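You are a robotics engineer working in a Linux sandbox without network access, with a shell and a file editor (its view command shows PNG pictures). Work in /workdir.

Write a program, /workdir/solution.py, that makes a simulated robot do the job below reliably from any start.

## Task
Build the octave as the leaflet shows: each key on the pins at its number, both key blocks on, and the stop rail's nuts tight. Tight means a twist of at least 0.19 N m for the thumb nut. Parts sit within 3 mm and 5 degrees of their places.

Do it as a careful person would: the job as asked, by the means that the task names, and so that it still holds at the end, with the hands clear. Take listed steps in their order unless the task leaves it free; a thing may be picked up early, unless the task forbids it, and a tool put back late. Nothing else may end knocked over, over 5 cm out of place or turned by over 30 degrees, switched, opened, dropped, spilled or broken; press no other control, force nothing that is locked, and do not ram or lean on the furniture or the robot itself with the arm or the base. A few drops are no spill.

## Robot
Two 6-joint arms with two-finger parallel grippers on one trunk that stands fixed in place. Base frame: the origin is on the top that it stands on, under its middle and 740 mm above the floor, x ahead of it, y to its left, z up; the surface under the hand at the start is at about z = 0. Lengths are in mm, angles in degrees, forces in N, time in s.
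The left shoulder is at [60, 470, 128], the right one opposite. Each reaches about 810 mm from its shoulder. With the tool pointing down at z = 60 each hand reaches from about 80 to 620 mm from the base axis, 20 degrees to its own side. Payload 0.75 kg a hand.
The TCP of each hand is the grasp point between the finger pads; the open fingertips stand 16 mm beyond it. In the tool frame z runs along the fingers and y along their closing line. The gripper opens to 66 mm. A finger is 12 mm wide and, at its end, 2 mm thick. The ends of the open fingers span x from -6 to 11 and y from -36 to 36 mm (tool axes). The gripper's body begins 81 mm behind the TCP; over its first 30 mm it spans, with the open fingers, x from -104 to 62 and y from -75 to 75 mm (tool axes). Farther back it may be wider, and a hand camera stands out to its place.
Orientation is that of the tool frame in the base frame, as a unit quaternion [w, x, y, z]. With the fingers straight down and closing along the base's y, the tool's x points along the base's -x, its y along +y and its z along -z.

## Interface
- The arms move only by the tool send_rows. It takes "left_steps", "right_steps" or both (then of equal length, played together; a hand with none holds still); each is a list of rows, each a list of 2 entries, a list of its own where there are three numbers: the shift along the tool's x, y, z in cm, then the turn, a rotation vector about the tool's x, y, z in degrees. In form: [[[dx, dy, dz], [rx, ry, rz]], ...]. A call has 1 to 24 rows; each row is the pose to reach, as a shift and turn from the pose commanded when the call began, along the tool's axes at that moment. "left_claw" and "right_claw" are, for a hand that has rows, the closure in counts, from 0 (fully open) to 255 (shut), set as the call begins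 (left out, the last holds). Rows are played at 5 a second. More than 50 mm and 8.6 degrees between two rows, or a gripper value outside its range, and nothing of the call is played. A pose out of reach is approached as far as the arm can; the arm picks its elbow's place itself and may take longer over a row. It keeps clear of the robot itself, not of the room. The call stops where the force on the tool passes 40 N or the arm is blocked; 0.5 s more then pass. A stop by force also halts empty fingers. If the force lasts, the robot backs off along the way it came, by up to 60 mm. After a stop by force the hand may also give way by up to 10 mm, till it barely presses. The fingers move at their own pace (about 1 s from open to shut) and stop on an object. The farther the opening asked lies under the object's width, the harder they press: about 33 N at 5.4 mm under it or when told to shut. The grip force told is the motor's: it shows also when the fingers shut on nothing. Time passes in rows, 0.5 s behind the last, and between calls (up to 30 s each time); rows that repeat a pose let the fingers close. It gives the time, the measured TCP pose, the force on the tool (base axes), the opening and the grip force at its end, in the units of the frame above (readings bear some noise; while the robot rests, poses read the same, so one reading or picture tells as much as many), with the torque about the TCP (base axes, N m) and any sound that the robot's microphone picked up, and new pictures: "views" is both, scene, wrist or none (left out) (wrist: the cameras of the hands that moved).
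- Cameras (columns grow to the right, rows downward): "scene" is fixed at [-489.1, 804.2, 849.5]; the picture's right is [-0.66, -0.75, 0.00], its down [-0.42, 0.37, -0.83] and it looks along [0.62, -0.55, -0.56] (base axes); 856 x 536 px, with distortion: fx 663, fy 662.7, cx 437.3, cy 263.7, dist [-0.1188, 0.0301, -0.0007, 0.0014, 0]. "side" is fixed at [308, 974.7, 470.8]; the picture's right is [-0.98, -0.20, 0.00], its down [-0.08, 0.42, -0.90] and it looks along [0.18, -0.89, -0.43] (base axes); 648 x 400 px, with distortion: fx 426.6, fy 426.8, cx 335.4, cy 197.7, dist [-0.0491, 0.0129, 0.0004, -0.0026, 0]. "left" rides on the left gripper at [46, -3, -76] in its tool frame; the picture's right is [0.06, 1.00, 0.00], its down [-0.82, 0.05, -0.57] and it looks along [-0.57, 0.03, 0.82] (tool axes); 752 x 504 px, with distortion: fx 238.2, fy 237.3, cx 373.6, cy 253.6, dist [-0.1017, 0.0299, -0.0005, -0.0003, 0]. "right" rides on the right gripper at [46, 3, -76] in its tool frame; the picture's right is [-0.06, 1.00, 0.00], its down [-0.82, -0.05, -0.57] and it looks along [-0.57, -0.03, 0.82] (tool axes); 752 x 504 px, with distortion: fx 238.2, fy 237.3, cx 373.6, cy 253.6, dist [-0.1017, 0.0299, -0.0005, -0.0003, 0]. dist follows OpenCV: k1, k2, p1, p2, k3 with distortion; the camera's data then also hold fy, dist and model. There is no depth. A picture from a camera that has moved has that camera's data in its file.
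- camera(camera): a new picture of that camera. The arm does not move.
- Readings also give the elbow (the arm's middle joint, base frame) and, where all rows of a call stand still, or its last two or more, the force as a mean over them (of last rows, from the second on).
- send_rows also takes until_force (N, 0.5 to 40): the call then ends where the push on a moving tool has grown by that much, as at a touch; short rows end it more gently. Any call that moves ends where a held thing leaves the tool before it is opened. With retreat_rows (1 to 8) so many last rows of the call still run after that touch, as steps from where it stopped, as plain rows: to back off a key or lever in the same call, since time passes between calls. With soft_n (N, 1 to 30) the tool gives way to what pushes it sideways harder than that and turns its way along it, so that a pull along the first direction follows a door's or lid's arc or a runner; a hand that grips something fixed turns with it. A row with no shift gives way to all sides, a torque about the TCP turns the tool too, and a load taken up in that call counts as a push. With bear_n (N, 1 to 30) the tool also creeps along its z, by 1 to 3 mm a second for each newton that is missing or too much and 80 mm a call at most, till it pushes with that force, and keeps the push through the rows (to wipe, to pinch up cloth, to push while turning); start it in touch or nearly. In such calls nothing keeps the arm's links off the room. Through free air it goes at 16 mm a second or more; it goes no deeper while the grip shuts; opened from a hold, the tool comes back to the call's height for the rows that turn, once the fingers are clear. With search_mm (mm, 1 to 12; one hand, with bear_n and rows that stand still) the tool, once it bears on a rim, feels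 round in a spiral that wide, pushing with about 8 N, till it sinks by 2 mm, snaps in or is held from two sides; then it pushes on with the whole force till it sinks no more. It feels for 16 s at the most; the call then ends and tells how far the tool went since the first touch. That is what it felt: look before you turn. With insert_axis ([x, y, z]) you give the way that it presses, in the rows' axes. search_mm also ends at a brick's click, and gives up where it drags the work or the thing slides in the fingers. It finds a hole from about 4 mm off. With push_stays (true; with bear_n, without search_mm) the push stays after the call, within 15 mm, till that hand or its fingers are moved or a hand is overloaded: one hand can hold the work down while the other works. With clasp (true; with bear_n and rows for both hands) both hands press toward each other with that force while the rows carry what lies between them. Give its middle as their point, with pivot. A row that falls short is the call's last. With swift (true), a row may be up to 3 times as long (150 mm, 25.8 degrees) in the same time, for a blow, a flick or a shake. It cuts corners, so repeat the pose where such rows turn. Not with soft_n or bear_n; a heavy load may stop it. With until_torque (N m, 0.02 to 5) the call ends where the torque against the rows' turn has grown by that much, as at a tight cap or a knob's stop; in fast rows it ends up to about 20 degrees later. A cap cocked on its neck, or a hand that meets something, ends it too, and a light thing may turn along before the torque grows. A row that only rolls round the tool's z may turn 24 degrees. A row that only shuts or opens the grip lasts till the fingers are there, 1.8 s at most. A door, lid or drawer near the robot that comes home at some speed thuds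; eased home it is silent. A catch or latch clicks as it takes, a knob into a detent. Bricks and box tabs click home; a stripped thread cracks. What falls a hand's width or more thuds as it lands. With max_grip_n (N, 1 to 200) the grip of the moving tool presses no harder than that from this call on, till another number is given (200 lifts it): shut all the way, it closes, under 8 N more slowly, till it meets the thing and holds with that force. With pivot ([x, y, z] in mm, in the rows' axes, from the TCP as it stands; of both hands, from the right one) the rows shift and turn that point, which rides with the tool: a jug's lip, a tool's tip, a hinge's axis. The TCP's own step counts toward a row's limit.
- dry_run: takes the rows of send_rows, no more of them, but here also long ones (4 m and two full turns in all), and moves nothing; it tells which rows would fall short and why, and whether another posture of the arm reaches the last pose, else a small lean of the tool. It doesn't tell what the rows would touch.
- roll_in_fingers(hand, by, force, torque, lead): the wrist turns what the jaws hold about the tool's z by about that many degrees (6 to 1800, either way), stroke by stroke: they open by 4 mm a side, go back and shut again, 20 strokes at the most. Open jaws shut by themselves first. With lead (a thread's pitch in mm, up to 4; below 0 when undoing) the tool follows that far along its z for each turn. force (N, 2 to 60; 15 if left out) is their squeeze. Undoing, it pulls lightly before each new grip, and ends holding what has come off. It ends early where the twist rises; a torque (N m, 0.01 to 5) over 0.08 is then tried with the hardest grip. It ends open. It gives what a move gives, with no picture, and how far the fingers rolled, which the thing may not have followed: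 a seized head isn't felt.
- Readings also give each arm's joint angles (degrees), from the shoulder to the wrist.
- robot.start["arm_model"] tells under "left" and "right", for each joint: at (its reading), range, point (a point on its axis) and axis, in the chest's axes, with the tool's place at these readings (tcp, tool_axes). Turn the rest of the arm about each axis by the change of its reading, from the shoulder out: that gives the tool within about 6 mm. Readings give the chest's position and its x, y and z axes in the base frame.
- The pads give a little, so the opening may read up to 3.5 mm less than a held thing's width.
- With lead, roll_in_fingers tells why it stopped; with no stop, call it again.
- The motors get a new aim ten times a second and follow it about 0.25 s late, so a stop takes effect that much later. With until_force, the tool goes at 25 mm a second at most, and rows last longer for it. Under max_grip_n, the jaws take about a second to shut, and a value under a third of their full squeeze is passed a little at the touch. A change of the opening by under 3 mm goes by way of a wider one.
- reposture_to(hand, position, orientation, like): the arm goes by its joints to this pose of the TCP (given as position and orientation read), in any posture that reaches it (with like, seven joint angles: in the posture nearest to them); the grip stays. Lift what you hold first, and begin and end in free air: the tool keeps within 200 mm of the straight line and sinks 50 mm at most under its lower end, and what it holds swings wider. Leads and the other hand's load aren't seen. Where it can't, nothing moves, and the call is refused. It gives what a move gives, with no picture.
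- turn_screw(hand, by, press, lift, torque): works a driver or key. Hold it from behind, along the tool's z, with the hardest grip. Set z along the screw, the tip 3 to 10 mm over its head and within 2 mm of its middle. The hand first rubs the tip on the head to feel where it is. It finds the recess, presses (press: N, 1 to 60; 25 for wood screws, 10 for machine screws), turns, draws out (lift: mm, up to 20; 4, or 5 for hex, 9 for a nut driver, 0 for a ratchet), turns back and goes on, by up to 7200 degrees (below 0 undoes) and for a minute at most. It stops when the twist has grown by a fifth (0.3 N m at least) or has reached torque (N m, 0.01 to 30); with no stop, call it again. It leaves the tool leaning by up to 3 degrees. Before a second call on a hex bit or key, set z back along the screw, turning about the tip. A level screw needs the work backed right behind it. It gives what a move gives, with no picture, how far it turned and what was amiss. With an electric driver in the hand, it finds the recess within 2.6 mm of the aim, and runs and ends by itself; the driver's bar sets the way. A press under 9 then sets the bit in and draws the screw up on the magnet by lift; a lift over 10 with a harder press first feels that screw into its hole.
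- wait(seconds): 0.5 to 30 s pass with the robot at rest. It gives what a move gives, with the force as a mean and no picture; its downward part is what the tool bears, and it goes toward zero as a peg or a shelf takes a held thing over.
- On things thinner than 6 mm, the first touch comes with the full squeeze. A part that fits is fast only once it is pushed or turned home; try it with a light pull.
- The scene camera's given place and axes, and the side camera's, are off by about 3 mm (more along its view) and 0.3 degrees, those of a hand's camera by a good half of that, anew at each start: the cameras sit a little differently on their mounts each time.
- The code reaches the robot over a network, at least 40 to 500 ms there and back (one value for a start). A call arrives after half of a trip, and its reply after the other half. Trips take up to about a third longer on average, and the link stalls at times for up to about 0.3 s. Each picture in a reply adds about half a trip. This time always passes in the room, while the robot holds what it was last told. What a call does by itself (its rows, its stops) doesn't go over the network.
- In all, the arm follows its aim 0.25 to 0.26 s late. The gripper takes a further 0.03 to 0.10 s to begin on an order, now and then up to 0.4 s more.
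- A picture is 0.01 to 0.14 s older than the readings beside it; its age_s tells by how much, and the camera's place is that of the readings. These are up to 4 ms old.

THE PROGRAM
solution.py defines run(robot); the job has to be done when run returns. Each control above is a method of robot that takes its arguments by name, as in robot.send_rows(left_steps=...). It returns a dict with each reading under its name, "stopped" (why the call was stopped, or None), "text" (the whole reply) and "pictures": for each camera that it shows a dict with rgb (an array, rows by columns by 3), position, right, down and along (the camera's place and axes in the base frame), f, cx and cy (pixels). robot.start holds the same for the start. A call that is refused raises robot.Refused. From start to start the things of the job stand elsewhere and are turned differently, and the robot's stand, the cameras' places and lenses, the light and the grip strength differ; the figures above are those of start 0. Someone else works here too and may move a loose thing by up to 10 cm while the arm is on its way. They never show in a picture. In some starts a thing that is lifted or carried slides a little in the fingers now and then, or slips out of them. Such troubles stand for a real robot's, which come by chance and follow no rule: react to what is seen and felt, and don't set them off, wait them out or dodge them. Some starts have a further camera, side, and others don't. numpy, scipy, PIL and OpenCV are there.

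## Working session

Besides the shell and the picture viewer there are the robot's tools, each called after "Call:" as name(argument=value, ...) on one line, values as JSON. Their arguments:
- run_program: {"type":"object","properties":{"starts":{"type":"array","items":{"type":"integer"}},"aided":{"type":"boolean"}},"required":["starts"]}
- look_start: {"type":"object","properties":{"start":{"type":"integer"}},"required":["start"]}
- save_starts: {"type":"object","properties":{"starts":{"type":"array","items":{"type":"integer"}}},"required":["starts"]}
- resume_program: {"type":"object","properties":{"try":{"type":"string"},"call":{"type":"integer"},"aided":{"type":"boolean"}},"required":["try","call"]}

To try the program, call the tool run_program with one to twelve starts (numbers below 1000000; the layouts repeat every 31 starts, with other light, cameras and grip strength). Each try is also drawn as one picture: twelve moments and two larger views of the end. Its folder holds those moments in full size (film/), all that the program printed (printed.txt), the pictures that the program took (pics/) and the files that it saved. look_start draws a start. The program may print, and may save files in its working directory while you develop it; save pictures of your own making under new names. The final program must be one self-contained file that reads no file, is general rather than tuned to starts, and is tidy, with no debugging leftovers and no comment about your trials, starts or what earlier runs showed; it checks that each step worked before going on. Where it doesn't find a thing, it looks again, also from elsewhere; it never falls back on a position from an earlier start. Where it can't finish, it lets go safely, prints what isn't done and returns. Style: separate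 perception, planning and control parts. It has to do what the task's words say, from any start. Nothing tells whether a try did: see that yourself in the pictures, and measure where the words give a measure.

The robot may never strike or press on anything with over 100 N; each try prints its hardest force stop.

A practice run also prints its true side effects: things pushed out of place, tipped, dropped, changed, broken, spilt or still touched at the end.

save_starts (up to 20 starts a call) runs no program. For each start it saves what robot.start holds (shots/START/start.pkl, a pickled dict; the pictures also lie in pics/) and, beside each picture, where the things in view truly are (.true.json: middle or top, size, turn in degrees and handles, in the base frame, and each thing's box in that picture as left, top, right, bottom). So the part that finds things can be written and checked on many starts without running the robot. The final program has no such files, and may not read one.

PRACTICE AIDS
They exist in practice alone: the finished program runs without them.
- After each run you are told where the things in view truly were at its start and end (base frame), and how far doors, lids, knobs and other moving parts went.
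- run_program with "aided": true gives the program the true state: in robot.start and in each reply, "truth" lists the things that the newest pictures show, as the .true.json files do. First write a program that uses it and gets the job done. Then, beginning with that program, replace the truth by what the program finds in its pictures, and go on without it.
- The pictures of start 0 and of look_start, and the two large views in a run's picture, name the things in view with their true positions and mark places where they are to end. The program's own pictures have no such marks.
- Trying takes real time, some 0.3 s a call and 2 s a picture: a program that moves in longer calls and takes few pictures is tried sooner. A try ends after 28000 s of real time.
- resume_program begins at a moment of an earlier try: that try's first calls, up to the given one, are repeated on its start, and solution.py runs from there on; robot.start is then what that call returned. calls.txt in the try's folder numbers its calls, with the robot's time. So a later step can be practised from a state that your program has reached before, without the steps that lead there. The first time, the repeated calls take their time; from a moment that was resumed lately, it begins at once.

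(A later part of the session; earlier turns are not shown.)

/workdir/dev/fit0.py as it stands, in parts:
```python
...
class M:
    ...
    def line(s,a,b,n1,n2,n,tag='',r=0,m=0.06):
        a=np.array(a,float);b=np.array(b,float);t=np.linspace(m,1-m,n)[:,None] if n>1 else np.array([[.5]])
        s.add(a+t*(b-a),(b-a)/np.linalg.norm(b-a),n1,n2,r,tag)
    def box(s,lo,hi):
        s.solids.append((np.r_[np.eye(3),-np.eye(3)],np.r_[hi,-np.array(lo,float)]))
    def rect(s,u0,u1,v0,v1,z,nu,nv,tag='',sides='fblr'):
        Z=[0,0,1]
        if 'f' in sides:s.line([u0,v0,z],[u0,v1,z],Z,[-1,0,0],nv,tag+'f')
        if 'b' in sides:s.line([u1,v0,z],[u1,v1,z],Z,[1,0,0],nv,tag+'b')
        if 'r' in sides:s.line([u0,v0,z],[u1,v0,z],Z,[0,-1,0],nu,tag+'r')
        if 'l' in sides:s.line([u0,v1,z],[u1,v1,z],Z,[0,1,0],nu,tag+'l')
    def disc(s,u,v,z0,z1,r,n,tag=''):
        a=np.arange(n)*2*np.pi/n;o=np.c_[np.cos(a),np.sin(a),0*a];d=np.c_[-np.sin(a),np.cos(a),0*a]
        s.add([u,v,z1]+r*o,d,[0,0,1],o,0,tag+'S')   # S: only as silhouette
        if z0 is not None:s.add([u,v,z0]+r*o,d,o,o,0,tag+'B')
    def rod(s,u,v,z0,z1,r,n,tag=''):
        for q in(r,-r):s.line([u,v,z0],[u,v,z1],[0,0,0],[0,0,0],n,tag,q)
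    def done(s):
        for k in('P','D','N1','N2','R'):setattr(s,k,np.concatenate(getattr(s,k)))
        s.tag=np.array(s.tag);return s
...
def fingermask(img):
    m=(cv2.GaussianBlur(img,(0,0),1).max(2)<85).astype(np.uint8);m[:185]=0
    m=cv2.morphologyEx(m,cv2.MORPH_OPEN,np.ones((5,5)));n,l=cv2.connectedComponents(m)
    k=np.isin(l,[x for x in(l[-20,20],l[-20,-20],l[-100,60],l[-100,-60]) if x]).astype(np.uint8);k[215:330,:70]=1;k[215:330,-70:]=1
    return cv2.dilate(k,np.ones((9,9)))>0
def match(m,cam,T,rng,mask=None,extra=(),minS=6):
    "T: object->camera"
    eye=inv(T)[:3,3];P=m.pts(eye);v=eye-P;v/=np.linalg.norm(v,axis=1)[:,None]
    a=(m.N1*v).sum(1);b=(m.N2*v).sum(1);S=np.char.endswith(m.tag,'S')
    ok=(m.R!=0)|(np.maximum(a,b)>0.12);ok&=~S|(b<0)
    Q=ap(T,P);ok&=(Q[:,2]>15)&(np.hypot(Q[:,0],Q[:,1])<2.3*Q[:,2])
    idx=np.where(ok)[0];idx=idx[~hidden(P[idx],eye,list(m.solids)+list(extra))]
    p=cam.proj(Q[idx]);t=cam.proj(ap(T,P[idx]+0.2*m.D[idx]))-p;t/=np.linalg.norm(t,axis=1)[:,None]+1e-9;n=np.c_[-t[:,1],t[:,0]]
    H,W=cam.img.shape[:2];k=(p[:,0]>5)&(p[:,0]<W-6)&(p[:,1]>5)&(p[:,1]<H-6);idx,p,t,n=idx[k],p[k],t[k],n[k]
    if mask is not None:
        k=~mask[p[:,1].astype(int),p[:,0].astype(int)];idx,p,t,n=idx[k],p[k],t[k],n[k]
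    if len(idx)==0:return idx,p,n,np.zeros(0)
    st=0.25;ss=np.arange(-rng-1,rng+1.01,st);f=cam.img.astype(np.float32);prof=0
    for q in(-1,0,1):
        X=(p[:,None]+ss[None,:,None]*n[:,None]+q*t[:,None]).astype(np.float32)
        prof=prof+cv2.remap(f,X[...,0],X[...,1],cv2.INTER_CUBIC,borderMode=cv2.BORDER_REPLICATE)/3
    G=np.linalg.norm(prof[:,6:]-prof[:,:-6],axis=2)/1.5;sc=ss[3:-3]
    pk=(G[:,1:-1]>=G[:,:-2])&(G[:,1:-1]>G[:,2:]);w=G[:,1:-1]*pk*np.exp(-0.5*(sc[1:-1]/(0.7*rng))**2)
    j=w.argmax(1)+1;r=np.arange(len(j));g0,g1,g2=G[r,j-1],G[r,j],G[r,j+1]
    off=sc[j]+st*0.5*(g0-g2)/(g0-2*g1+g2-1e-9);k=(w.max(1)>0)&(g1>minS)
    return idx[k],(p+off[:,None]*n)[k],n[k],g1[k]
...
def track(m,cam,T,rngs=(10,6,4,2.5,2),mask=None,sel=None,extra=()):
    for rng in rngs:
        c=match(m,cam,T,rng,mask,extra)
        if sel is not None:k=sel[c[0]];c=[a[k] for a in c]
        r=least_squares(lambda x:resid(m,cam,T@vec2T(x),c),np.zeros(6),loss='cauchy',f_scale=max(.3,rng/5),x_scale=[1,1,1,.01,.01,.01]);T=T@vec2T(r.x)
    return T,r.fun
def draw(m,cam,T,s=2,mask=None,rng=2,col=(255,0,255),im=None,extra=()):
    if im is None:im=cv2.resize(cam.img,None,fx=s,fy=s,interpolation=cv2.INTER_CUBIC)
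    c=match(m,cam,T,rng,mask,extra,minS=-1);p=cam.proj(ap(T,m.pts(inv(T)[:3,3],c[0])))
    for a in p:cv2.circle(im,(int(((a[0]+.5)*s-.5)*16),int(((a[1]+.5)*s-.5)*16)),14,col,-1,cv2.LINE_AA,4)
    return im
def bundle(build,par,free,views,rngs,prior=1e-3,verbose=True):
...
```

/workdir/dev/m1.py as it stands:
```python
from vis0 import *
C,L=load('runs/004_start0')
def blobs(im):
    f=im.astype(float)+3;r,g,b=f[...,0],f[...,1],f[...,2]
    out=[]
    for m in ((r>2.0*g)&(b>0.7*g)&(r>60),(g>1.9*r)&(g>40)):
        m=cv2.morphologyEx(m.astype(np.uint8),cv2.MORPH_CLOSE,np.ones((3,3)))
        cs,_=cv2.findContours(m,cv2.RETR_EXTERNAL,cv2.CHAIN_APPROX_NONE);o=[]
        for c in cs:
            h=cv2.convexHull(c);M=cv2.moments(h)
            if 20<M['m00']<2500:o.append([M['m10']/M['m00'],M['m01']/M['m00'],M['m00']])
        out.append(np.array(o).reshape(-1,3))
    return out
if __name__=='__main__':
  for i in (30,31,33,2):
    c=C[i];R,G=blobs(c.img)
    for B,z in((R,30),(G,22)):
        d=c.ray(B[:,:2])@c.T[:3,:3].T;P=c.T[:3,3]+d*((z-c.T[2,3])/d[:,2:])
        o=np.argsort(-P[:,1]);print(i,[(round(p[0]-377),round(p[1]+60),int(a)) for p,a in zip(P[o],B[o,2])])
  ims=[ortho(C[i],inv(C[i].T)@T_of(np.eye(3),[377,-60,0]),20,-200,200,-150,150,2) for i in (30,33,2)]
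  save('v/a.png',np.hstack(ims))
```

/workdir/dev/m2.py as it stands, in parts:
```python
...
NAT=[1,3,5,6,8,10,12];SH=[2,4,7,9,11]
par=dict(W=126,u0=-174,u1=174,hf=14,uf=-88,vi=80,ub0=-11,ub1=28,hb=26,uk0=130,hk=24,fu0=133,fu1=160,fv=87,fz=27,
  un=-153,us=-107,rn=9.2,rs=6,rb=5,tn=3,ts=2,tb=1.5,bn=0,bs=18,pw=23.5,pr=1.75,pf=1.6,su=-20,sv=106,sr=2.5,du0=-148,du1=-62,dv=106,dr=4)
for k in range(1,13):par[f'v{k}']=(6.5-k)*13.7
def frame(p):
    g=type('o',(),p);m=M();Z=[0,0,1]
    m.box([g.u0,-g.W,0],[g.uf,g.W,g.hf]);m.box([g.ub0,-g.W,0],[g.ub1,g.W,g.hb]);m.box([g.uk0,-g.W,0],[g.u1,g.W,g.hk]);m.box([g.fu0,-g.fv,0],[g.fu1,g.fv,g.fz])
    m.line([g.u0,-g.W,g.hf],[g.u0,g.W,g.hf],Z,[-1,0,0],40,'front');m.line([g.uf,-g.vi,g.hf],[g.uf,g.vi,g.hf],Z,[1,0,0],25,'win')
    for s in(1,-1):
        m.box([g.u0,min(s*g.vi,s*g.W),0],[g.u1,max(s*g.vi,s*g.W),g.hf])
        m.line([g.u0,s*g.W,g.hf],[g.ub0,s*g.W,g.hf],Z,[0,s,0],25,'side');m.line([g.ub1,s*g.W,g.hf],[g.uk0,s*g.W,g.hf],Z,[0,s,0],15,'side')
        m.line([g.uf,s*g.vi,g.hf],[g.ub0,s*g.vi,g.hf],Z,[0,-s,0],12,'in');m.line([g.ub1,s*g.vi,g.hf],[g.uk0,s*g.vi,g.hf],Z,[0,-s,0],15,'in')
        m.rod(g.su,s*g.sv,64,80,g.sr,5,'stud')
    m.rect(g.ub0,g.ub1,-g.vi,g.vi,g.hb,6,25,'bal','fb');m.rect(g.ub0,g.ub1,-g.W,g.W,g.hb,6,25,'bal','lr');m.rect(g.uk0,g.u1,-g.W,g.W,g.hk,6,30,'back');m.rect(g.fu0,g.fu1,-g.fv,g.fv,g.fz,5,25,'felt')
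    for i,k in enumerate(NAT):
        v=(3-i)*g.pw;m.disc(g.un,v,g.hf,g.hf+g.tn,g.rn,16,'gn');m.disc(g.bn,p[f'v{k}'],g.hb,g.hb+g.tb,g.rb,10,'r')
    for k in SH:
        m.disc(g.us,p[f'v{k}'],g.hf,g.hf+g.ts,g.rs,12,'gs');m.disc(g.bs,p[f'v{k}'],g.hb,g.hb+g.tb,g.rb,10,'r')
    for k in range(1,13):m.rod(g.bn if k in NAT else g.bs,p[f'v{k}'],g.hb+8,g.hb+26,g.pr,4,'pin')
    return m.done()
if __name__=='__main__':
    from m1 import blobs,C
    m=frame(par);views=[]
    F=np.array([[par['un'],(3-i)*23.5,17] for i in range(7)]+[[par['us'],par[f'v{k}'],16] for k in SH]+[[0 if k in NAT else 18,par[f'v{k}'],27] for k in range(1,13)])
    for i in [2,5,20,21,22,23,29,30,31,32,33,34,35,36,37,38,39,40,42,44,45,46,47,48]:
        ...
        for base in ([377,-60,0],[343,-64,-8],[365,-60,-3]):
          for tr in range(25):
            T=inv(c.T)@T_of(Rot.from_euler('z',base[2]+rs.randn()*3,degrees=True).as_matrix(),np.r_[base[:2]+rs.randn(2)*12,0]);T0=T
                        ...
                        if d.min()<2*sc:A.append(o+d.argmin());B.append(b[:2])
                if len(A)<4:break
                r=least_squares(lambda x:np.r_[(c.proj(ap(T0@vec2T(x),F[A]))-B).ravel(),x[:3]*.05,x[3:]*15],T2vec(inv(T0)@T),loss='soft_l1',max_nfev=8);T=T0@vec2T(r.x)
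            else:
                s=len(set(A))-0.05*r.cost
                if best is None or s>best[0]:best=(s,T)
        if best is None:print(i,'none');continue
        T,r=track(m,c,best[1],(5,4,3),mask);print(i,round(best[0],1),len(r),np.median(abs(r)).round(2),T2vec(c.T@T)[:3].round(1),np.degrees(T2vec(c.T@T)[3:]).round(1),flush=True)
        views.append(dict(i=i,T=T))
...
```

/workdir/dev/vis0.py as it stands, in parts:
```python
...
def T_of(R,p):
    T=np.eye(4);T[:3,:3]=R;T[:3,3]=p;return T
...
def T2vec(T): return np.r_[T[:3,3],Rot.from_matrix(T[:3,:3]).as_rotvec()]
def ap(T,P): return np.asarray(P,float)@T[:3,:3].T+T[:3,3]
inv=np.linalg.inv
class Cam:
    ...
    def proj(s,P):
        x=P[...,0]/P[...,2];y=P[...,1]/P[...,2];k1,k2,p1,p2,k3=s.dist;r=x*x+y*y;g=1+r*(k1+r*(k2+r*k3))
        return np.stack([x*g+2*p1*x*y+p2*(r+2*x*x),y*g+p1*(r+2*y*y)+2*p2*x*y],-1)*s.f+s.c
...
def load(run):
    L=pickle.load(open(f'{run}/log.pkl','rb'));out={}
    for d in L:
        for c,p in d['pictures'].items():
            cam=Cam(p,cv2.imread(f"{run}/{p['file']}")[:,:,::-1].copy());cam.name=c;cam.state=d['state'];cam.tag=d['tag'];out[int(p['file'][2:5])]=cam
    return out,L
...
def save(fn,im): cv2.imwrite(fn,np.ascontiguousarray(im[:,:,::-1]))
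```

View /workdir/v/a.png

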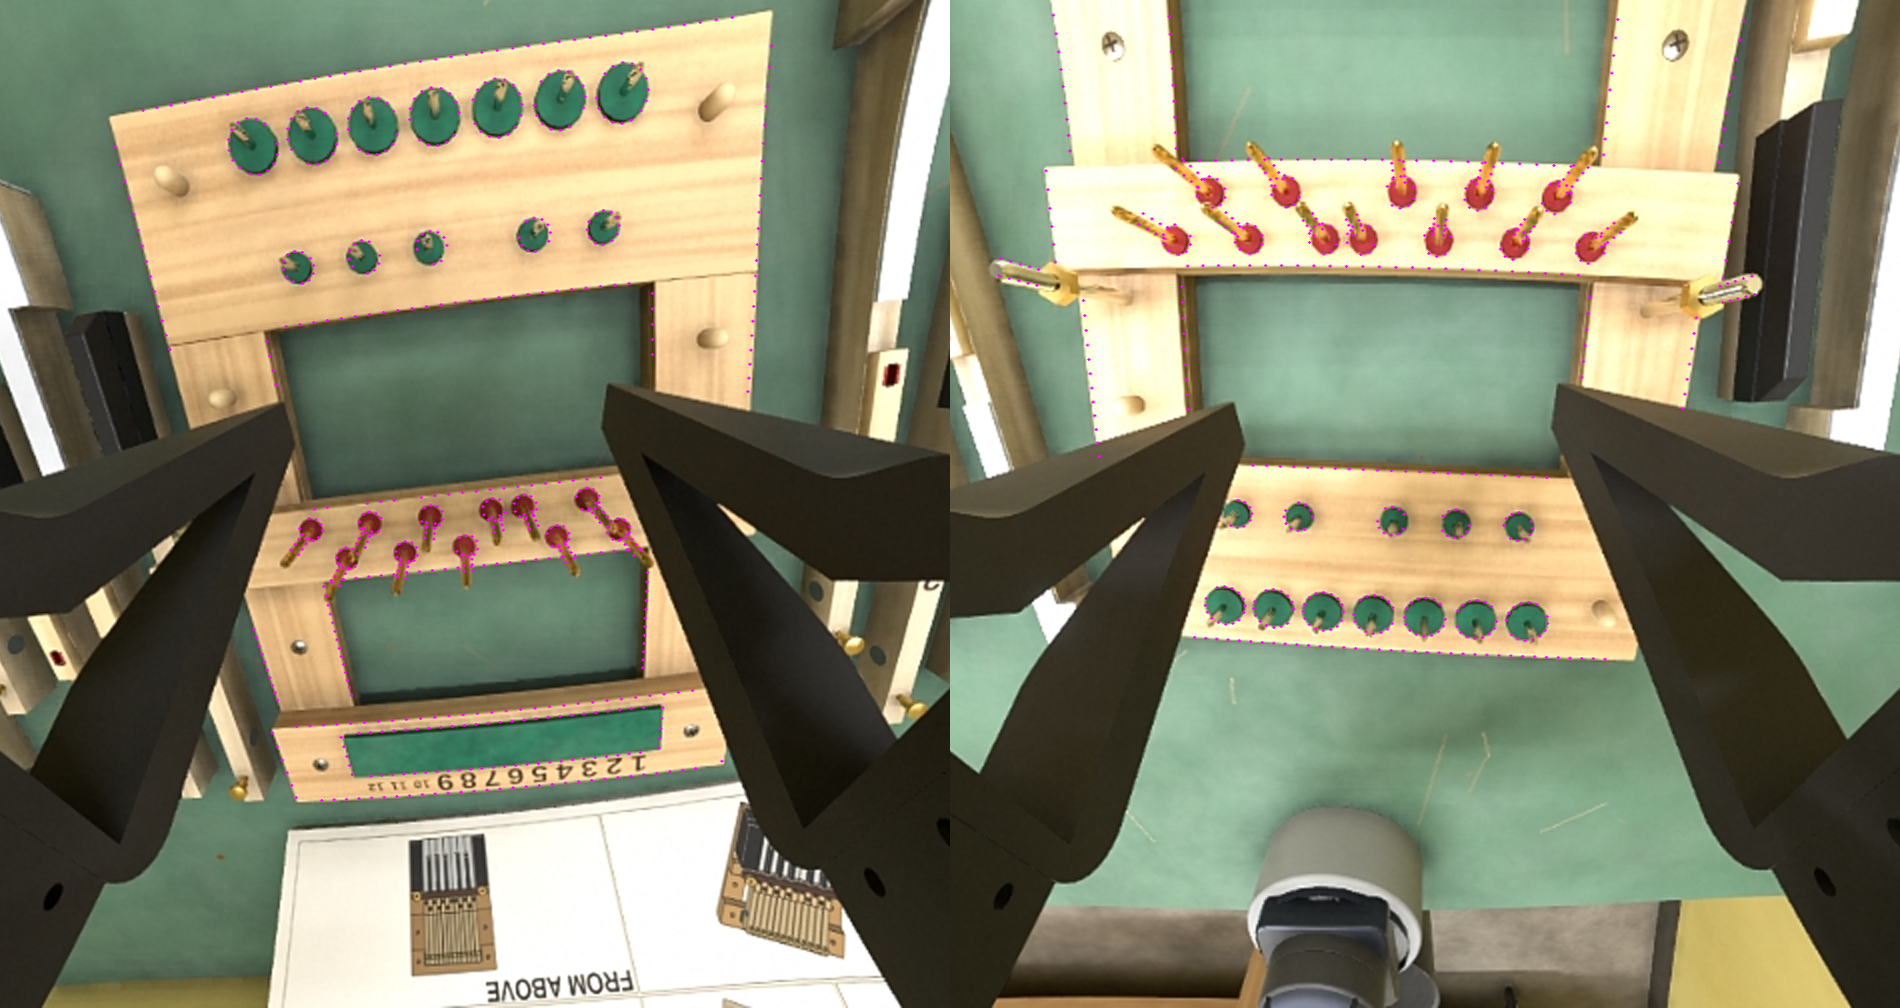

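```bash
cd /workdir; python3 - <<'E'
s=open('dev/m2.py').read()
s=s.replace("m.line([g.u0,s*g.W,g.hf],[g.ub0,s*g.W,g.hf],Z,[0,s,0],25,'side');m.line([g.ub1,s*g.W,g.hf],[g.uk0,s*g.W,g.hf],Z,[0,s,0],15,'side')",
"m.line([g.u0,s*g.W,g.hf],[g.uf,s*g.W,g.hf],Z,[0,s,0],15,'side');m.line([g.uf,s*g.vo,g.hs],[g.ub0,s*g.vo,g.hs],Z,[0,s,0],12,'side');m.line([g.ub1,s*g.vo,g.hs],[g.uk0,s*g.vo,g.hs],Z,[0,s,0],15,'side')")
s=s.replace("s*g.vi,g.hf]","s*g.vi,g.hs]").replace("min(s*g.vi,s*g.W),0],[g.u1,max(s*g.vi,s*g.W),g.hf]","min(s*g.vi,s*g.vo),0],[g.u1,max(s*g.vi,s*g.vo),g.hs]")
s=s.replace("def frame(p):","par.update({'u1':174,'uf':-87.2,'vi':84,'vo':124,'hs':14,'ub0':-9.3,'ub1':27,'hb':28.5,'uk0':114.3,'hk':30,'fu0':119.6,'fu1':153,'fz':32.5,'un':-155,'us':-109.2,'tn':2,'ts':2.4,'tb':2,'bn':-.3,'bs':15.8,'sv':104.6})\ndef frame(p):")
s=s.replace("[[0 if k in NAT else 18,par[f'v{k}'],27]","[[par['bn'] if k in NAT else par['bs'],par[f'v{k}'],30]")
s=s.replace("T,r=track(m,c,best[1],(5,4,3),mask)","T,r=track(m,c,best[1],(8,6,5,4,3),mask)").replace("s=len(set(A))-0.05*r.cost","T,rr=track(m,c,T,(6,4),mask);s=(abs(rr)<.7).sum()").replace("range(25)","range(10)")
s=s.replace("if len(A)<4:break","if len(A)<4:A=[];r=None;continue")
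open('dev/m2.py','w').write(s)
E
time python3 dev/m2.py
```

```text
2 200 519 0.64 [359.1 -65.5   5.8] [-1.1  1.8 -1.3]
5 101 283 0.88 [373.2 -59.    3. ] [ 4.5 -0.2  1.7]
20 187 475 0.78 [381.2 -66.3   0.9] [0.2 1.4 3.3]
21 139 384 0.83 [372.9 -56.8   2.9] [2.7 0.1 2.4]
22 127 415 0.91 [366.1 -95.1   1.1] [-1.5 -0.8  0.2]
23 150 435 1.06 [376.4 -47.2   4.1] [2.1 0.9 2.1]
29 108 426 0.36 [369.7 -65.   -2. ] [-0.7  0.7  4. ]
30 439 667 0.38 [380.7 -61.3   1.2] [-0.5  0.2  3.6]
31 199 478 0.95 [381.  -49.8  -0.4] [-1.5 -1.8  4.6]
32 191 640 0.65 [379.5 -53.6   5. ] [-0.8 -0.   4.3]
33 263 496 0.35 [ 3.798e+02 -6.400e+01  2.000e-01] [-0.4  0.3  3.8]
34 160 305 0.47 [377.9 -41.1  -2.5] [-1.5 -0.1  3.7]
35 154 305 0.68 [380.  -48.2   1.5] [-2.1 -0.5  4.2]
36 189 656 0.64 [380.4 -52.9   7.2] [-1.5 -0.1  4. ]
37 231 602 0.27 [378.3 -67.   -0.9] [-1.5  0.3  4.1]
38 313 455 0.41 [377.2 -60.3   0.9] [-1.1  0.2  4.5]
39 262 548 0.34 [375.4 -66.6  -3.6] [-1.6  0.   4.4]
40 151 527 1.07 [373.6 -62.8  -6.1] [-2.9  0.2  2.5]
42 114 304 1.09 [359.3 -67.7   9.3] [ 1.8 -1.2 -4.6]
44 392 548 0.36 [352.  -66.4   5.1] [-1.3 -0.7 -4.3]
45 307 549 0.39 [353.3 -63.4   6.3] [-1.3 -0.5 -4.3]
46 467 699 0.45 [351.6 -73.3   0.9] [-1.8 -0.1 -4.6]
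47 93 313 0.65 [350.7 -60.5  -4. ] [ 1.3  4.  -5.2]
48 517 646 0.19 [336.9 -73.9  -6.5] [-1.6  0.4 -4.3]
real	0m48.022s
user	0m48.075s
sys	0m0.172s
```

```bash
cd /workdir; cat > dev/m3.py <<'E'
from m2 import *
from m1 import C
V={v['i']:v for v in pickle.load(open('dev/fviews.pkl','rb'))}
views=[dict(cam=C[i],T=V[i]['T'],mask=fingermask(C[i].img),i=i) for i in (30,33,44,45,37,38,29,39,46,48,34,32,36,35)]
free=[k for k in par if k not in('W','u0','hf','du0','du1','dv','dr','pf')]
p,sd=bundle(frame,par,free,views,(6,6,5,4,4,3,3,2,2),prior=0.3)
print({k:round(float(v),2) for k,v in p.items()})
m=frame(p)
for v in views:print(v['i'],np.median(abs(v['res'])).round(2),end='; ')
pickle.dump((p,[dict(i=v['i'],T=v['T']) for v in views]),open('dev/f1.pkl','wb'))
for i in (2,5,20,21,23,22,31,40,42,47):
    T,r=track(m,C[i],V[i]['T'],(12,12,10,8,6,4,3,2),fingermask(C[i].img));print(i,np.median(abs(r)).round(2));V[i]['T']=T
ims=[draw(m,v['cam'],v['T'],2,v['mask'])[:,200:1250] for v in views if v['i'] in(39,)]+[draw(m,C[i],V[i]['T'],2)[:,300:1250] for i in (21,)]
save('v/a.png',np.hstack(ims))
E
time python3 dev/m3.py
```

```text
rng 6 n 7668 med 0.291
rng 6 n 7656 med 0.31
rng 5 n 7633 med 0.294
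rng 4 n 7612 med 0.268
rng 4 n 7608 med 0.256
rng 3 n 7584 med 0.214
rng 3 n 7573 med 0.186
rng 2 n 7502 med 0.166
rng 2 n 7488 med 0.165
{'W': 126.0, 'u0': -174.0, 'u1': 174.27, 'hf': 14.0, 'uf': -86.14, 'vi': 82.26, 'ub0': -7.96, 'ub1': 27.94, 'hb': 25.44, 'uk0': 115.99, 'hk': 23.33, 'fu0': 120.25, 'fu1': 152.27, 'fv': 86.11, 'fz': 27.04, 'un': -154.21, 'us': -108.09, 'rn': 9.21, 'rs': 5.9, 'rb': 4.93, 'tn': 2.82, 'ts': 2.98, 'tb': 1.82, 'bn': 1.15, 'bs': 17.15, 'pw': 23.64, 'pr': 1.79, 'pf': 1.6, 'su': -17.58, 'sv': 104.83, 'sr': 2.57, 'du0': -148.0, 'du1': -62.0, 'dv': 106.0, 'dr': 4.0, 'v1': 75.51, 'v2': 61.4, 'v3': 47.25, 'v4': 33.07, 'v5': 18.89, 'v6': 5.07, 'v7': -8.46, 'v8': -22.03, 'v9': -35.45, 'v10': -48.95, 'v11': -62.45, 'v12': -75.89, 'vo': 125.96, 'hs': 8.57}
30 0.11; 33 0.12; 44 0.14; 45 0.12; 37 0.11; 38 0.19; 29 0.15; 39 0.18; 46 0.17; 48 0.18; 34 0.24; 32 0.19; 36 0.24; 35 0.42; 2 0.16
5 0.69
20 0.18
21 0.66
23 0.77
22 0.69
31 0.18
40 0.22
42 0.64
47 0.64
real	0m13.383s
user	0m17.107s
sys	0m0.180s
```

View /workdir/v/a.png

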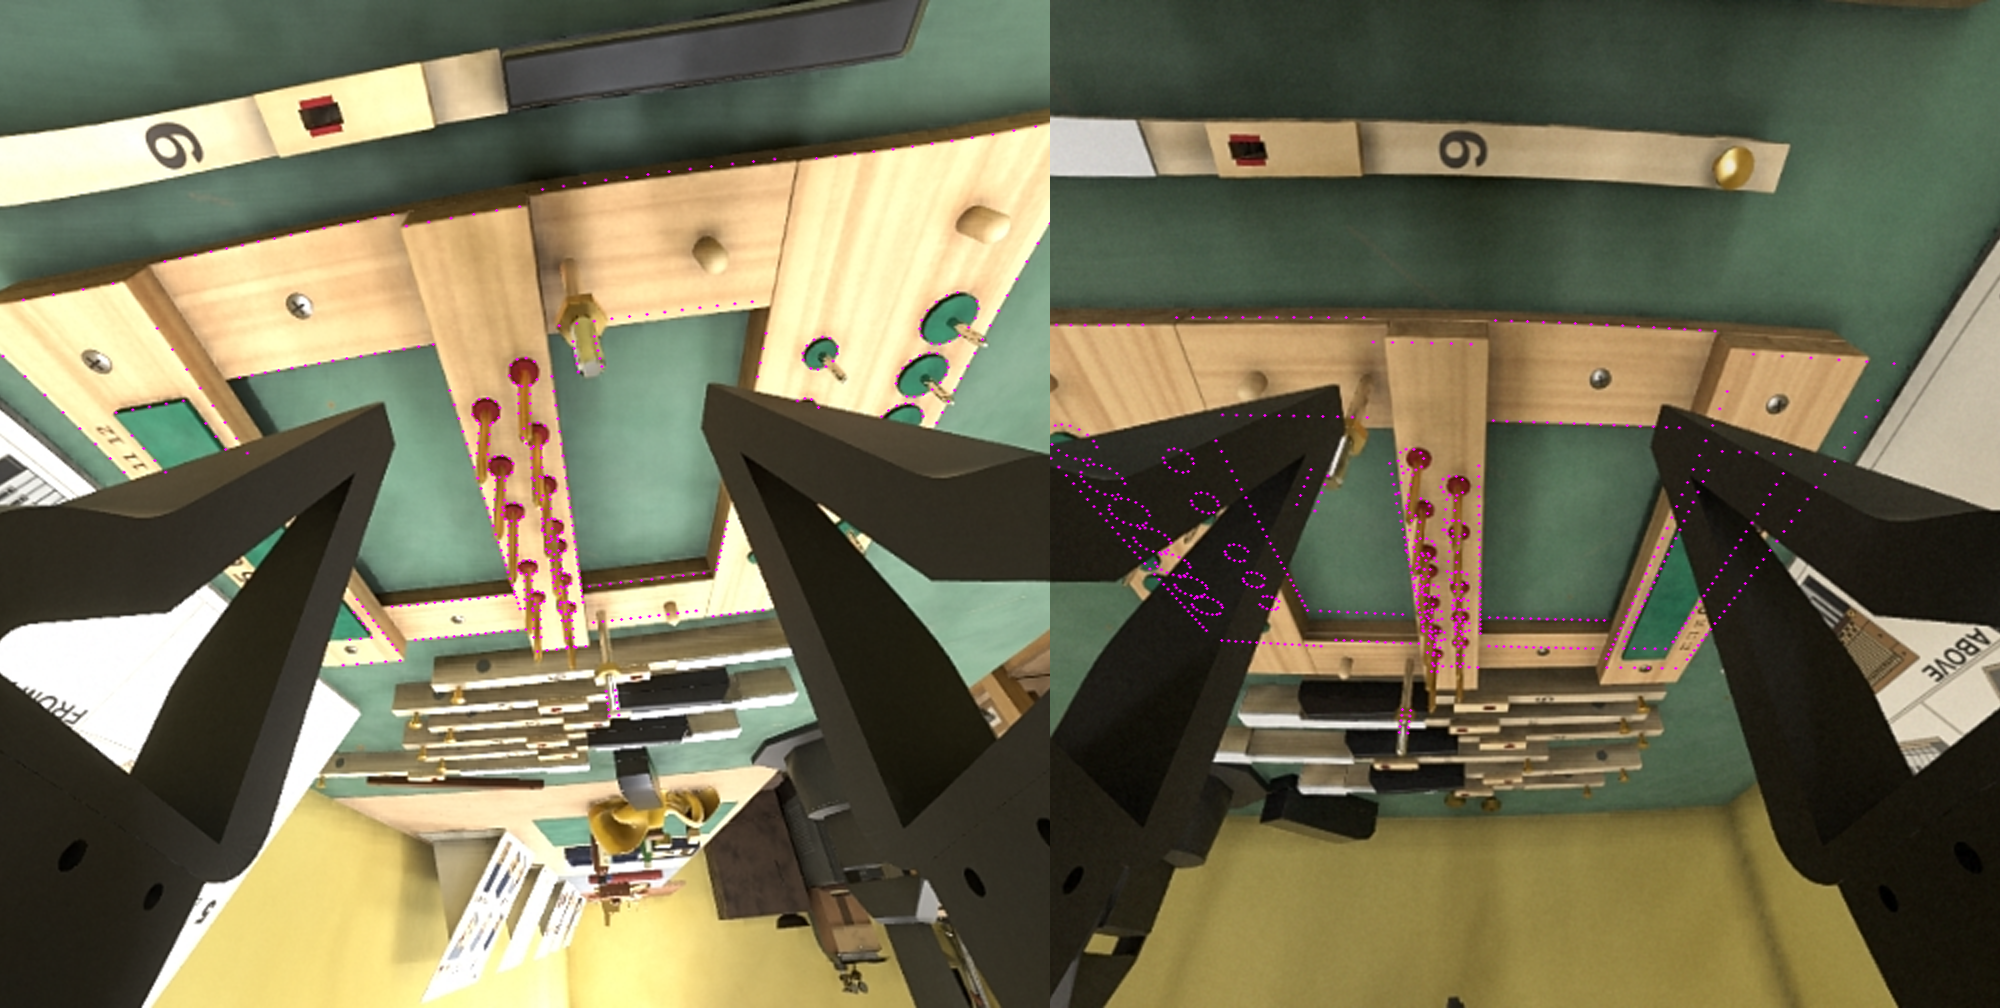

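```bash
cd /workdir; python3 - <<'E'
s=open('dev/fit0.py').read()
# polarity: tags that start with + are brighter inside, with - darker inside (inside = against N2)
s=s.replace("    G=np.linalg.norm(prof[:,6:]-prof[:,:-6],axis=2)/1.5;sc=ss[3:-3]\n",
"""    dG=(prof[:,6:]-prof[:,:-6])/1.5;G=np.linalg.norm(dG,axis=2);sc=ss[3:-3]
    pol=np.char.startswith(m.tag[idx],'+')*1.-np.char.startswith(m.tag[idx],'-')
    out=m.N2[idx]-m.N1[idx]*(m.N1[idx]*m.N2[idx]).sum(1)[:,None]+np.sign(m.R[idx])[:,None]*np.cross(m.D[idx],v[idx])
    sg=np.sign(((cam.proj(ap(T,P[idx]+0.2*out))-p)*n).sum(1));Y=-(dG@[.65,.65,.4])*(sg*pol)[:,None]
    G=np.where(pol[:,None]!=0,np.maximum(Y,0),G)
""")
open('dev/fit0.py','w').write(s)
E
cat > dev/m4.py <<'E'
from fit0 import *
NAT=[1,3,5,6,8,10,12];SH=[2,4,7,9,11]
def vk(k,pw): return 3.5*pw-(k-.5)*3*pw/5 if k<=5 else .5*pw-(k-5.5)*4*pw/7
par=dict(W=126,u0=-174,u1=174,hf=14,hs=14,uf=-86,vi=84,vo=124,ub0=-8,ub1=28,hb=25.4,uk0=116,hk=23.3,fu0=120,fu1=152,fv=86,fz=27,
  un=-154,us=-108,rn=9.2,rs=5.9,rb=4.9,tn=2.8,ts=3,tb=1.8,bn=1,bs=17,pw=23.6,pr=1.8,su=-17.5,sv=105,sr=2.5,z0=0)
def frame(p):
    g=type('o',(),p);m=M();Z=[0,0,1]
    m.box([g.u0,-g.W,0],[g.uf,g.W,g.hf]);m.box([g.ub0,-g.W,0],[g.ub1,g.W,g.hb]);m.box([g.uk0,-g.W,0],[g.u1,g.W,g.hk]);m.box([g.fu0,-g.fv,0],[g.fu1,g.fv,g.fz])
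    m.line([g.u0,-g.W,g.hf],[g.u0,g.W,g.hf],Z,[-1,0,0],40,'+');m.line([g.uf,-g.vi,g.hf],[g.uf,g.vi,g.hf],Z,[1,0,0],25,'+')
    for s in(1,-1):
        m.box([g.u0,min(s*g.vi,s*g.vo),0],[g.u1,max(s*g.vi,s*g.vo),g.hs])
        m.line([g.u0,s*g.W,g.hf],[g.uf,s*g.W,g.hf],Z,[0,s,0],15,'+')
        for a,b in((g.uf,g.ub0),(g.ub1,g.uk0)):
            m.line([a,s*g.vo,g.hs],[b,s*g.vo,g.hs],Z,[0,s,0],14,'+');m.line([a,s*g.vi,g.hs],[b,s*g.vi,g.hs],Z,[0,-s,0],14,'+')
        m.rod(g.su,s*g.sv,64,80,g.sr,5,'stud')
    m.rect(g.ub0,g.ub1,-g.vi,g.vi,g.hb,6,25,'+','fb');m.rect(g.ub0,g.ub1,-g.W,g.W,g.hb,6,25,'+','lr');m.rect(g.uk0,g.u1,-g.W,g.W,g.hk,6,30,'+');m.rect(g.fu0,g.fu1,-g.fv,g.fv,g.fz,5,25,'-S'[:1])
    m.tag=[t+'S' if t[:1]=='-' else t for t in m.tag]
    for i,k in enumerate(NAT):
        m.disc(g.un,(3-i)*g.pw,g.hf,g.hf+g.tn,g.rn,16,'-');m.disc(g.bn,vk(k,g.pw),g.hb,g.hb+g.tb,g.rb,10,'-')
    for k in SH:
        m.disc(g.us,vk(k,g.pw),g.hf,g.hf+g.ts,g.rs,12,'-');m.disc(g.bs,vk(k,g.pw),g.hb,g.hb+g.tb,g.rb,10,'-')
    for k in range(1,13):m.rod(g.bn if k in NAT else g.bs,vk(k,g.pw),g.hb+8,g.hb+26,g.pr,4,'pin')
    return m.done()
def plane(cam,T,O,A,B,a0,a1,b0,b1,sc,grid=10):
    "picture on the plane O+aA+bB; a to the right, b up"
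    a=np.arange(a0,a1,1/sc);b=np.arange(b1,b0,-1/sc);AA,BB=np.meshgrid(a,b)
    P=ap(T,np.array(O,float)+AA[...,None]*np.array(A,float)+BB[...,None]*np.array(B,float));px=cam.proj(P).astype(np.float32);px[P[...,2]<5]=-10
    im=cv2.remap(cam.img,px[...,0],px[...,1],cv2.INTER_CUBIC)
    for x in range(int(np.ceil(a0)),int(a1)):
        j=int(round((x-a0)*sc))
        if x%grid==0:im[::3,j]=(0,255,255);cv2.putText(im,str(x),(j+2,12),0,.4,(255,0,255),1)
    for y in range(int(b0)+1,int(b1)+1):
        j=int(round((b1-y)*sc))
        if y%grid==0:im[j,::3]=(0,255,255);cv2.putText(im,str(y),(2,j-2),0,.4,(255,0,255),1)
    return im
def sheet(rows,fn='v/a.png'):
    R=[]
    for r in rows:
        h=max(i.shape[0] for i in r);R.append(np.hstack([np.pad(i,((0,h-i.shape[0]+3),(0,3),(0,0))) for i in r]))
    w=max(i.shape[1] for i in R);save(fn,np.vstack([np.pad(i,((0,0),(0,w-i.shape[1]),(0,0))) for i in R]))
if __name__=='__main__':
    C,L=load('runs/004_start0');m=frame(par);views=[];rs=np.random.RandomState(0)
    for i in [2,4,5,6,7,8,9,20,21,22,23,28,29,30,31,32,33,34,35,36,37,38,39,40,42,43,44,45,46,47,48]:
        c=C[i];mask=fingermask(c.img);best=None
        for tr in range(14):
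            base=np.array([377,-60,4 if i>24 else 0.]) if i<42 else np.array([350,-64,-4.])
            T=inv(c.T)@T_of(Rot.from_euler('z',base[2]+rs.randn()*2,degrees=True).as_matrix(),np.r_[base[:2]+rs.randn(2)*8,0])
            try:T,r=track(m,c,T,(16,12,8,5,3,2),mask)
            except Exception as e:continue
            s=(abs(r)<.5).sum()
            if best is None or s>best[0]:best=(s,T,len(r))
            if s>.7*len(r) and s>200:break
        T=best[1];print(i,best[0],best[2],T2vec(c.T@T)[:3].round(1),np.degrees(T2vec(c.T@T)[3:]).round(1),flush=True)
        if best[0]>.55*best[2] and best[0]>100:views.append(dict(cam=c,T=T,mask=mask,i=i))
    p,sd=bundle(frame,par,[k for k in par if k not in('W','u0','hf','z0')],views,(3,2,2,2),prior=.3)
    print({k:round(float(v),2) for k,v in p.items()})
    pickle.dump((p,{v['i']:v['T'] for v in views}),open('dev/f2.pkl','wb'))
E
time python3 dev/m4.py
```

```text
2 355 449 [357.8 -65.2   1.5] [-1.4  3.4 -1.2]
4 49 66 [366.2 -62.    7.7] [3.  4.4 0.1]
5 96 178 [368.4 -57.8  10.3] [3.8 3.2 0.4]
6 85 96 [372.1 -62.2  12.3] [-2.8  3.   1.2]
7 108 165 [371.  -60.8   6.3] [-2.2  3.1  1.4]
8 52 89 [381.8 -69.4 -12.1] [-0.9 -3.8  1.5]
9 45 63 [369.8 -46.5   0. ] [14.4  2.2  0.6]
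20 292 394 [374.1 -61.9  17. ] [-2.9  2.   0.9]
21 238 336 [371.3 -61.4  13. ] [-2.6  2.4  0.4]
22 211 280 [377.2 -57.1   7. ] [-2.   2.2  1.6]
23 247 346 [380.5 -60.   13.5] [-2.6  1.6  1.6]
28 227 279 [ 3.629e+02 -6.590e+01 -2.000e-01] [-1.1 -0.4  4.2]
29 259 312 [369.3 -65.1   1.3] [-1.  -0.8  4. ]
30 438 504 [380.  -60.5   4.4] [-0.7 -1.4  3.8]
31 396 457 [379.1 -57.5   5.6] [-0.6 -1.4  4.3]
32 413 492 [379.  -52.9   7.8] [-0.9 -1.5  4.5]
33 318 375 [379.3 -63.2   3.3] [-0.9 -1.3  3.7]
34 273 304 [379.  -66.9   2.1] [-1.5 -1.4  3.7]
35 223 299 [379.8 -60.    5.3] [-1.9 -1.6  4.3]
36 375 461 [380.  -52.1   9.8] [-1.6 -1.5  4.3]
37 360 436 [377.7 -66.8   2.5] [-1.7 -1.2  4.2]
38 271 341 [376.6 -60.2   4. ] [-1.2 -1.2  4.6]
39 303 404 [374.9 -66.5  -0.4] [-1.7 -1.4  4.5]
40 326 421 [372.3 -66.7  -3.9] [-1.8 -1.9  4.5]
42 238 309 [343.6 -77.7  -2.4] [-1.9 -1.5 -3.9]
43 298 415 [344.5 -77.6  -1. ] [-1.7 -1.1 -4.2]
44 342 409 [351.4 -65.6   7. ] [-1.7 -1.6 -4. ]
45 343 408 [352.7 -62.6   8.8] [-1.6 -1.7 -4.1]
46 466 543 [351.4 -72.3   4.4] [-2.2 -1.6 -4.4]
47 166 174 [351.2 -57.2  10.5] [-1.5 -1.8 -3.9]
48 382 490 [336.4 -74.   -3.4] [-1.7 -0.9 -4.2]
rng 3 n 10386 med 0.163
rng 2 n 10101 med 0.136
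rng 2 n 10100 med 0.135
rng 2 n 10106 med 0.136
{'W': 126.0, 'u0': -174.0, 'u1': 174.17, 'hf': 14.0, 'hs': 13.96, 'uf': -86.12, 'vi': 82.19, 'vo': 125.96, 'ub0': -7.95, 'ub1': 27.97, 'hb': 24.94, 'uk0': 116.06, 'hk': 22.84, 'fu0': 122.26, 'fu1': 152.06, 'fv': 85.9, 'fz': 26.81, 'un': -154.04, 'us': -108.0, 'rn': 9.36, 'rs': 6.08, 'rb': 5.01, 'tn': 2.93, 'ts': 2.87, 'tb': 2.04, 'bn': 1.12, 'bs': 17.13, 'pw': 23.59, 'pr': 1.8, 'su': -17.45, 'sv': 104.43, 'sr': 2.54, 'z0': 0.0}
real	0m25.905s
user	0m27.306s
sys	0m0.383s
```

```bash
cd /workdir; cat > dev/m5.py <<'E'
from m4 import *
C,L=load('runs/004_start0');p,V=pickle.load(open('dev/f2.pkl','rb'))
U=[1,0,0];Vv=[0,1,0];Z=[0,0,1]
r1=[plane(C[35],V[35],[1.1,0,0],[0,-1,0],Z,-30,45,20,70,7),plane(C[40],V[40],[0,-104.5,0],U,Z,-35,0,10,90,7),plane(C[23],V[23],[0,104.5,0],U,Z,-35,0,10,90,7),plane(C[40],V[40],[0,-104.5,0],U,Z,-80,-45,5,45,7),plane(C[40],V[40],[0,-70.8,0],U,Z,-170,-135,5,45,7),plane(C[40],V[40],[0,-62.4,0],U,Z,-125,-90,5,45,7)]
r2=[plane(C[36],V[36],[-108,0,0],[0,-1,0],Z,-40,45,5,45,7),plane(C[47],V[47],[-154,0,0],[0,1,0],Z,-40,45,5,45,7),plane(C[40],V[40],[0,-104.5,0],U,Z,-165,-125,5,45,7),plane(C[22],V[22],[0,126,0],U,Z,-100,-50,-10,30,7)]
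r3=[plane(C[30],V[30],[0,0,14],[0,-1,0],U,-130,-80,-175,-45,3.5),plane(C[33],V[33],[0,0,14],[0,-1,0],U,80,130,-140,-10,3.5),plane(C[38],V[38],[0,0,14],[0,-1,0],U,80,130,-175,-45,3.5),plane(C[31],V[31],[0,0,14],[0,-1,0],U,-130,-80,-175,-45,3.5),plane(C[36],V[36],[-174,0,0],[0,-1,0],Z,-40,45,-10,25,7),plane(C[35],V[35],[116,0,0],[0,-1,0],Z,-40,25,-10,35,7)]
sheet([r1,r2,r3])
E
python3 dev/m5.py
```

```text
(no output)
```

View /workdir/v/a.png

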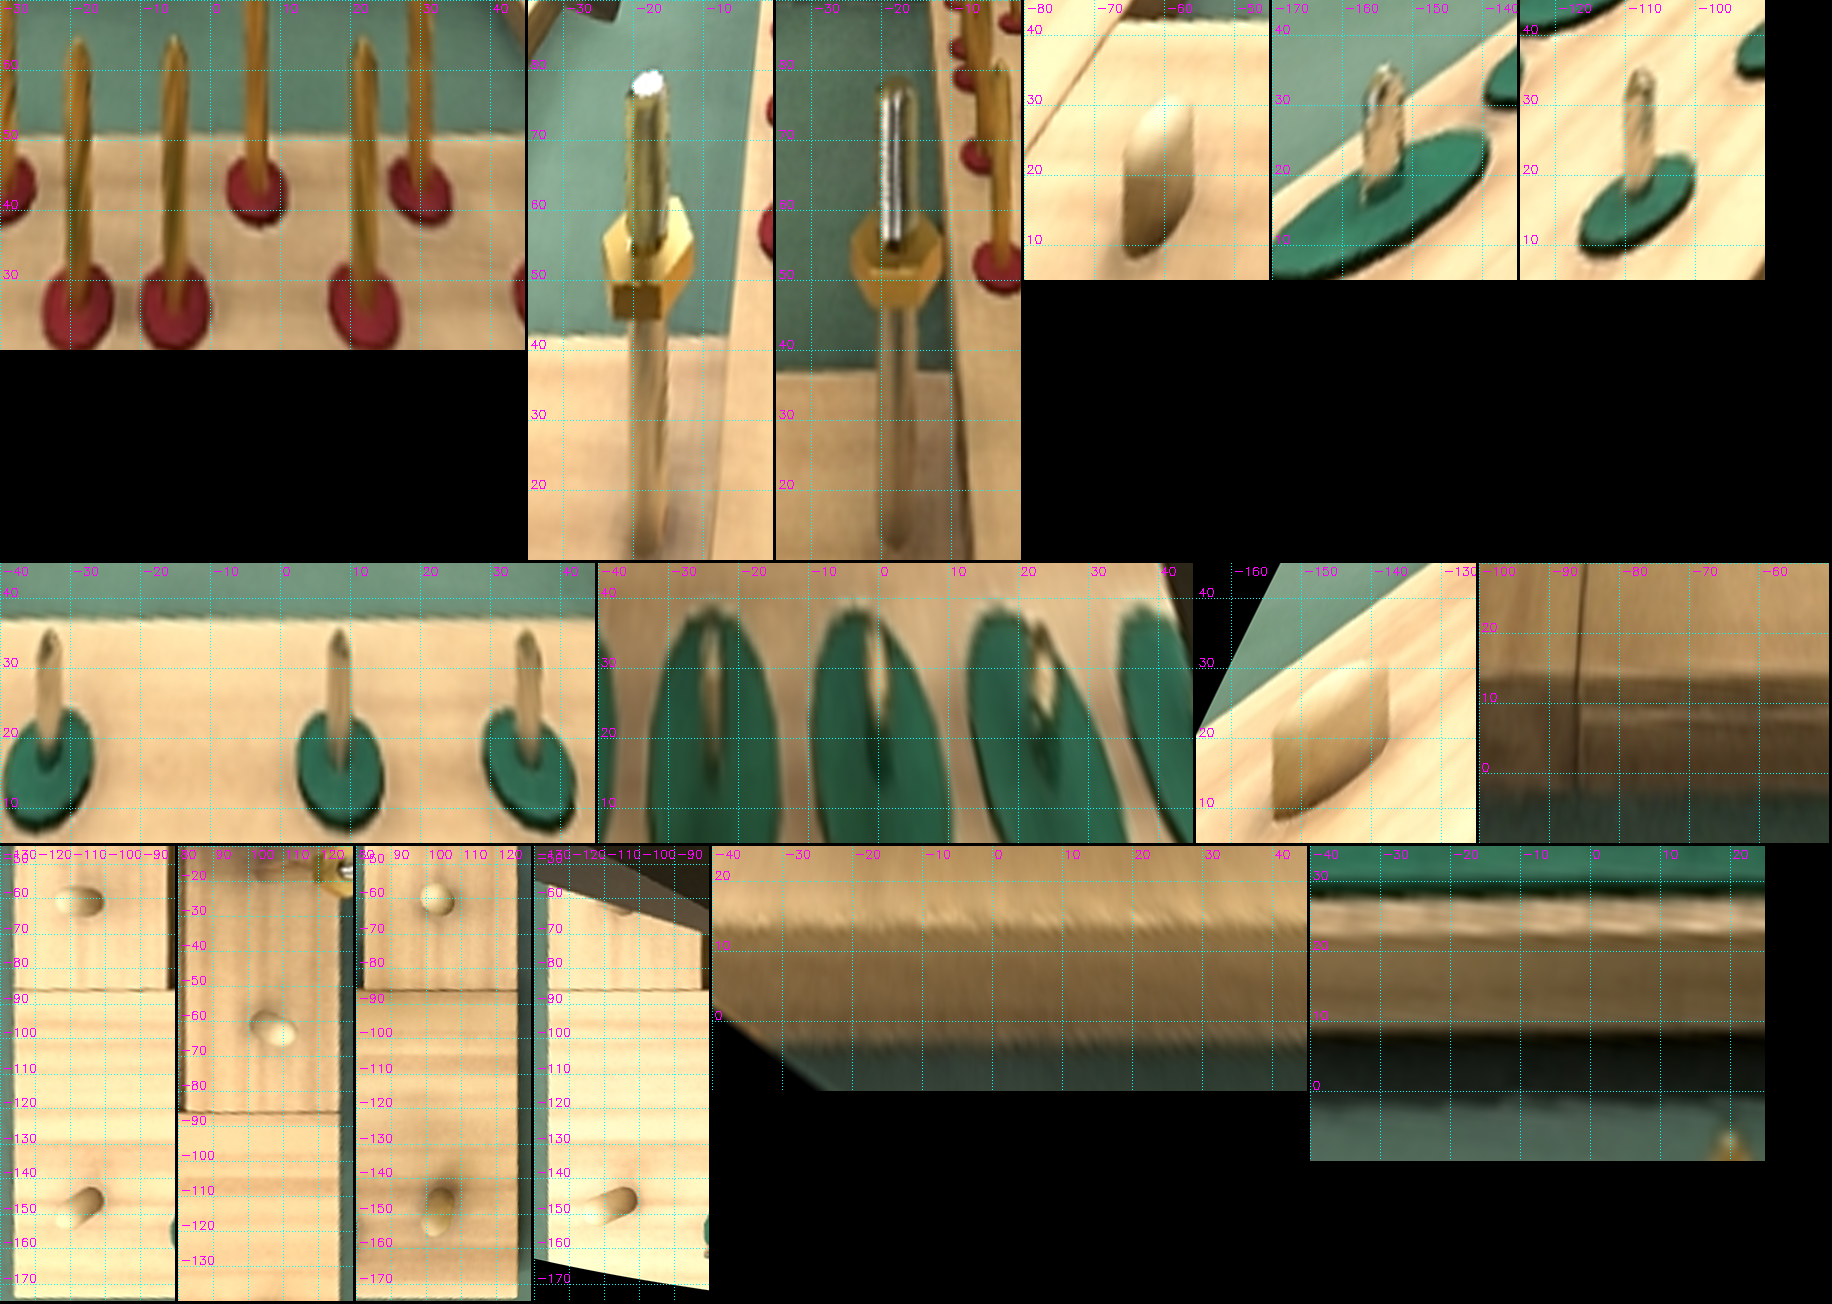

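```bash
cd /workdir; cat > dev/m6.py <<'E'
from m4 import *
C,L=load('runs/004_start0');p,V=pickle.load(open('dev/f2.pkl','rb'))
V={i:T@T_of(np.eye(3),[0,0,-4]) for i,T in V.items()}
U=[1,0,0];Vv=[0,1,0];Z=[0,0,1]
def kT(x,y,yaw,uc): return T_of(Rot.from_euler('z',yaw+90,degrees=True).as_matrix(),[x-377,y+60,0])@T_of(np.eye(3),[-uc,0,0])
K6=kT(324,114,-89,-9)@T_of(np.eye(3),[0,5.06,0]);K9=kT(414,-213,-90,16.5)
if __name__=='__main__':
  print(V.keys())
  rows=[[plane(C[i],V[i]@K6,[0,0,z],U,Vv,-185,165,-22,14,5.4)] for i,z in((20,24),(21,24),(7,24))]
  rows+=[[plane(C[i],V[i]@K9,[0,0,z],U,Vv,-185,165,-14,14,5.4)] for i,z in((37,24),(39,24),(29,24))]
  rows+=[[plane(C[i],V[i]@K6,[0,v,0],U,Z,-185,165,-5,45,5.4)] for i,v in((20,6),(40,-6))]
  rows+=[[plane(C[i],V[i]@K9,[0,v,0],U,Z,-185,165,-5,45,5.4)] for i,v in((33,6),)]
  sheet(rows)
E
python3 dev/m6.py
```

```text
dict_keys([2, 7, 20, 21, 22, 23, 28, 29, 30, 31, 32, 33, 34, 35, 36, 37, 38, 39, 40, 42, 43, 44, 45, 46, 47, 48])
```

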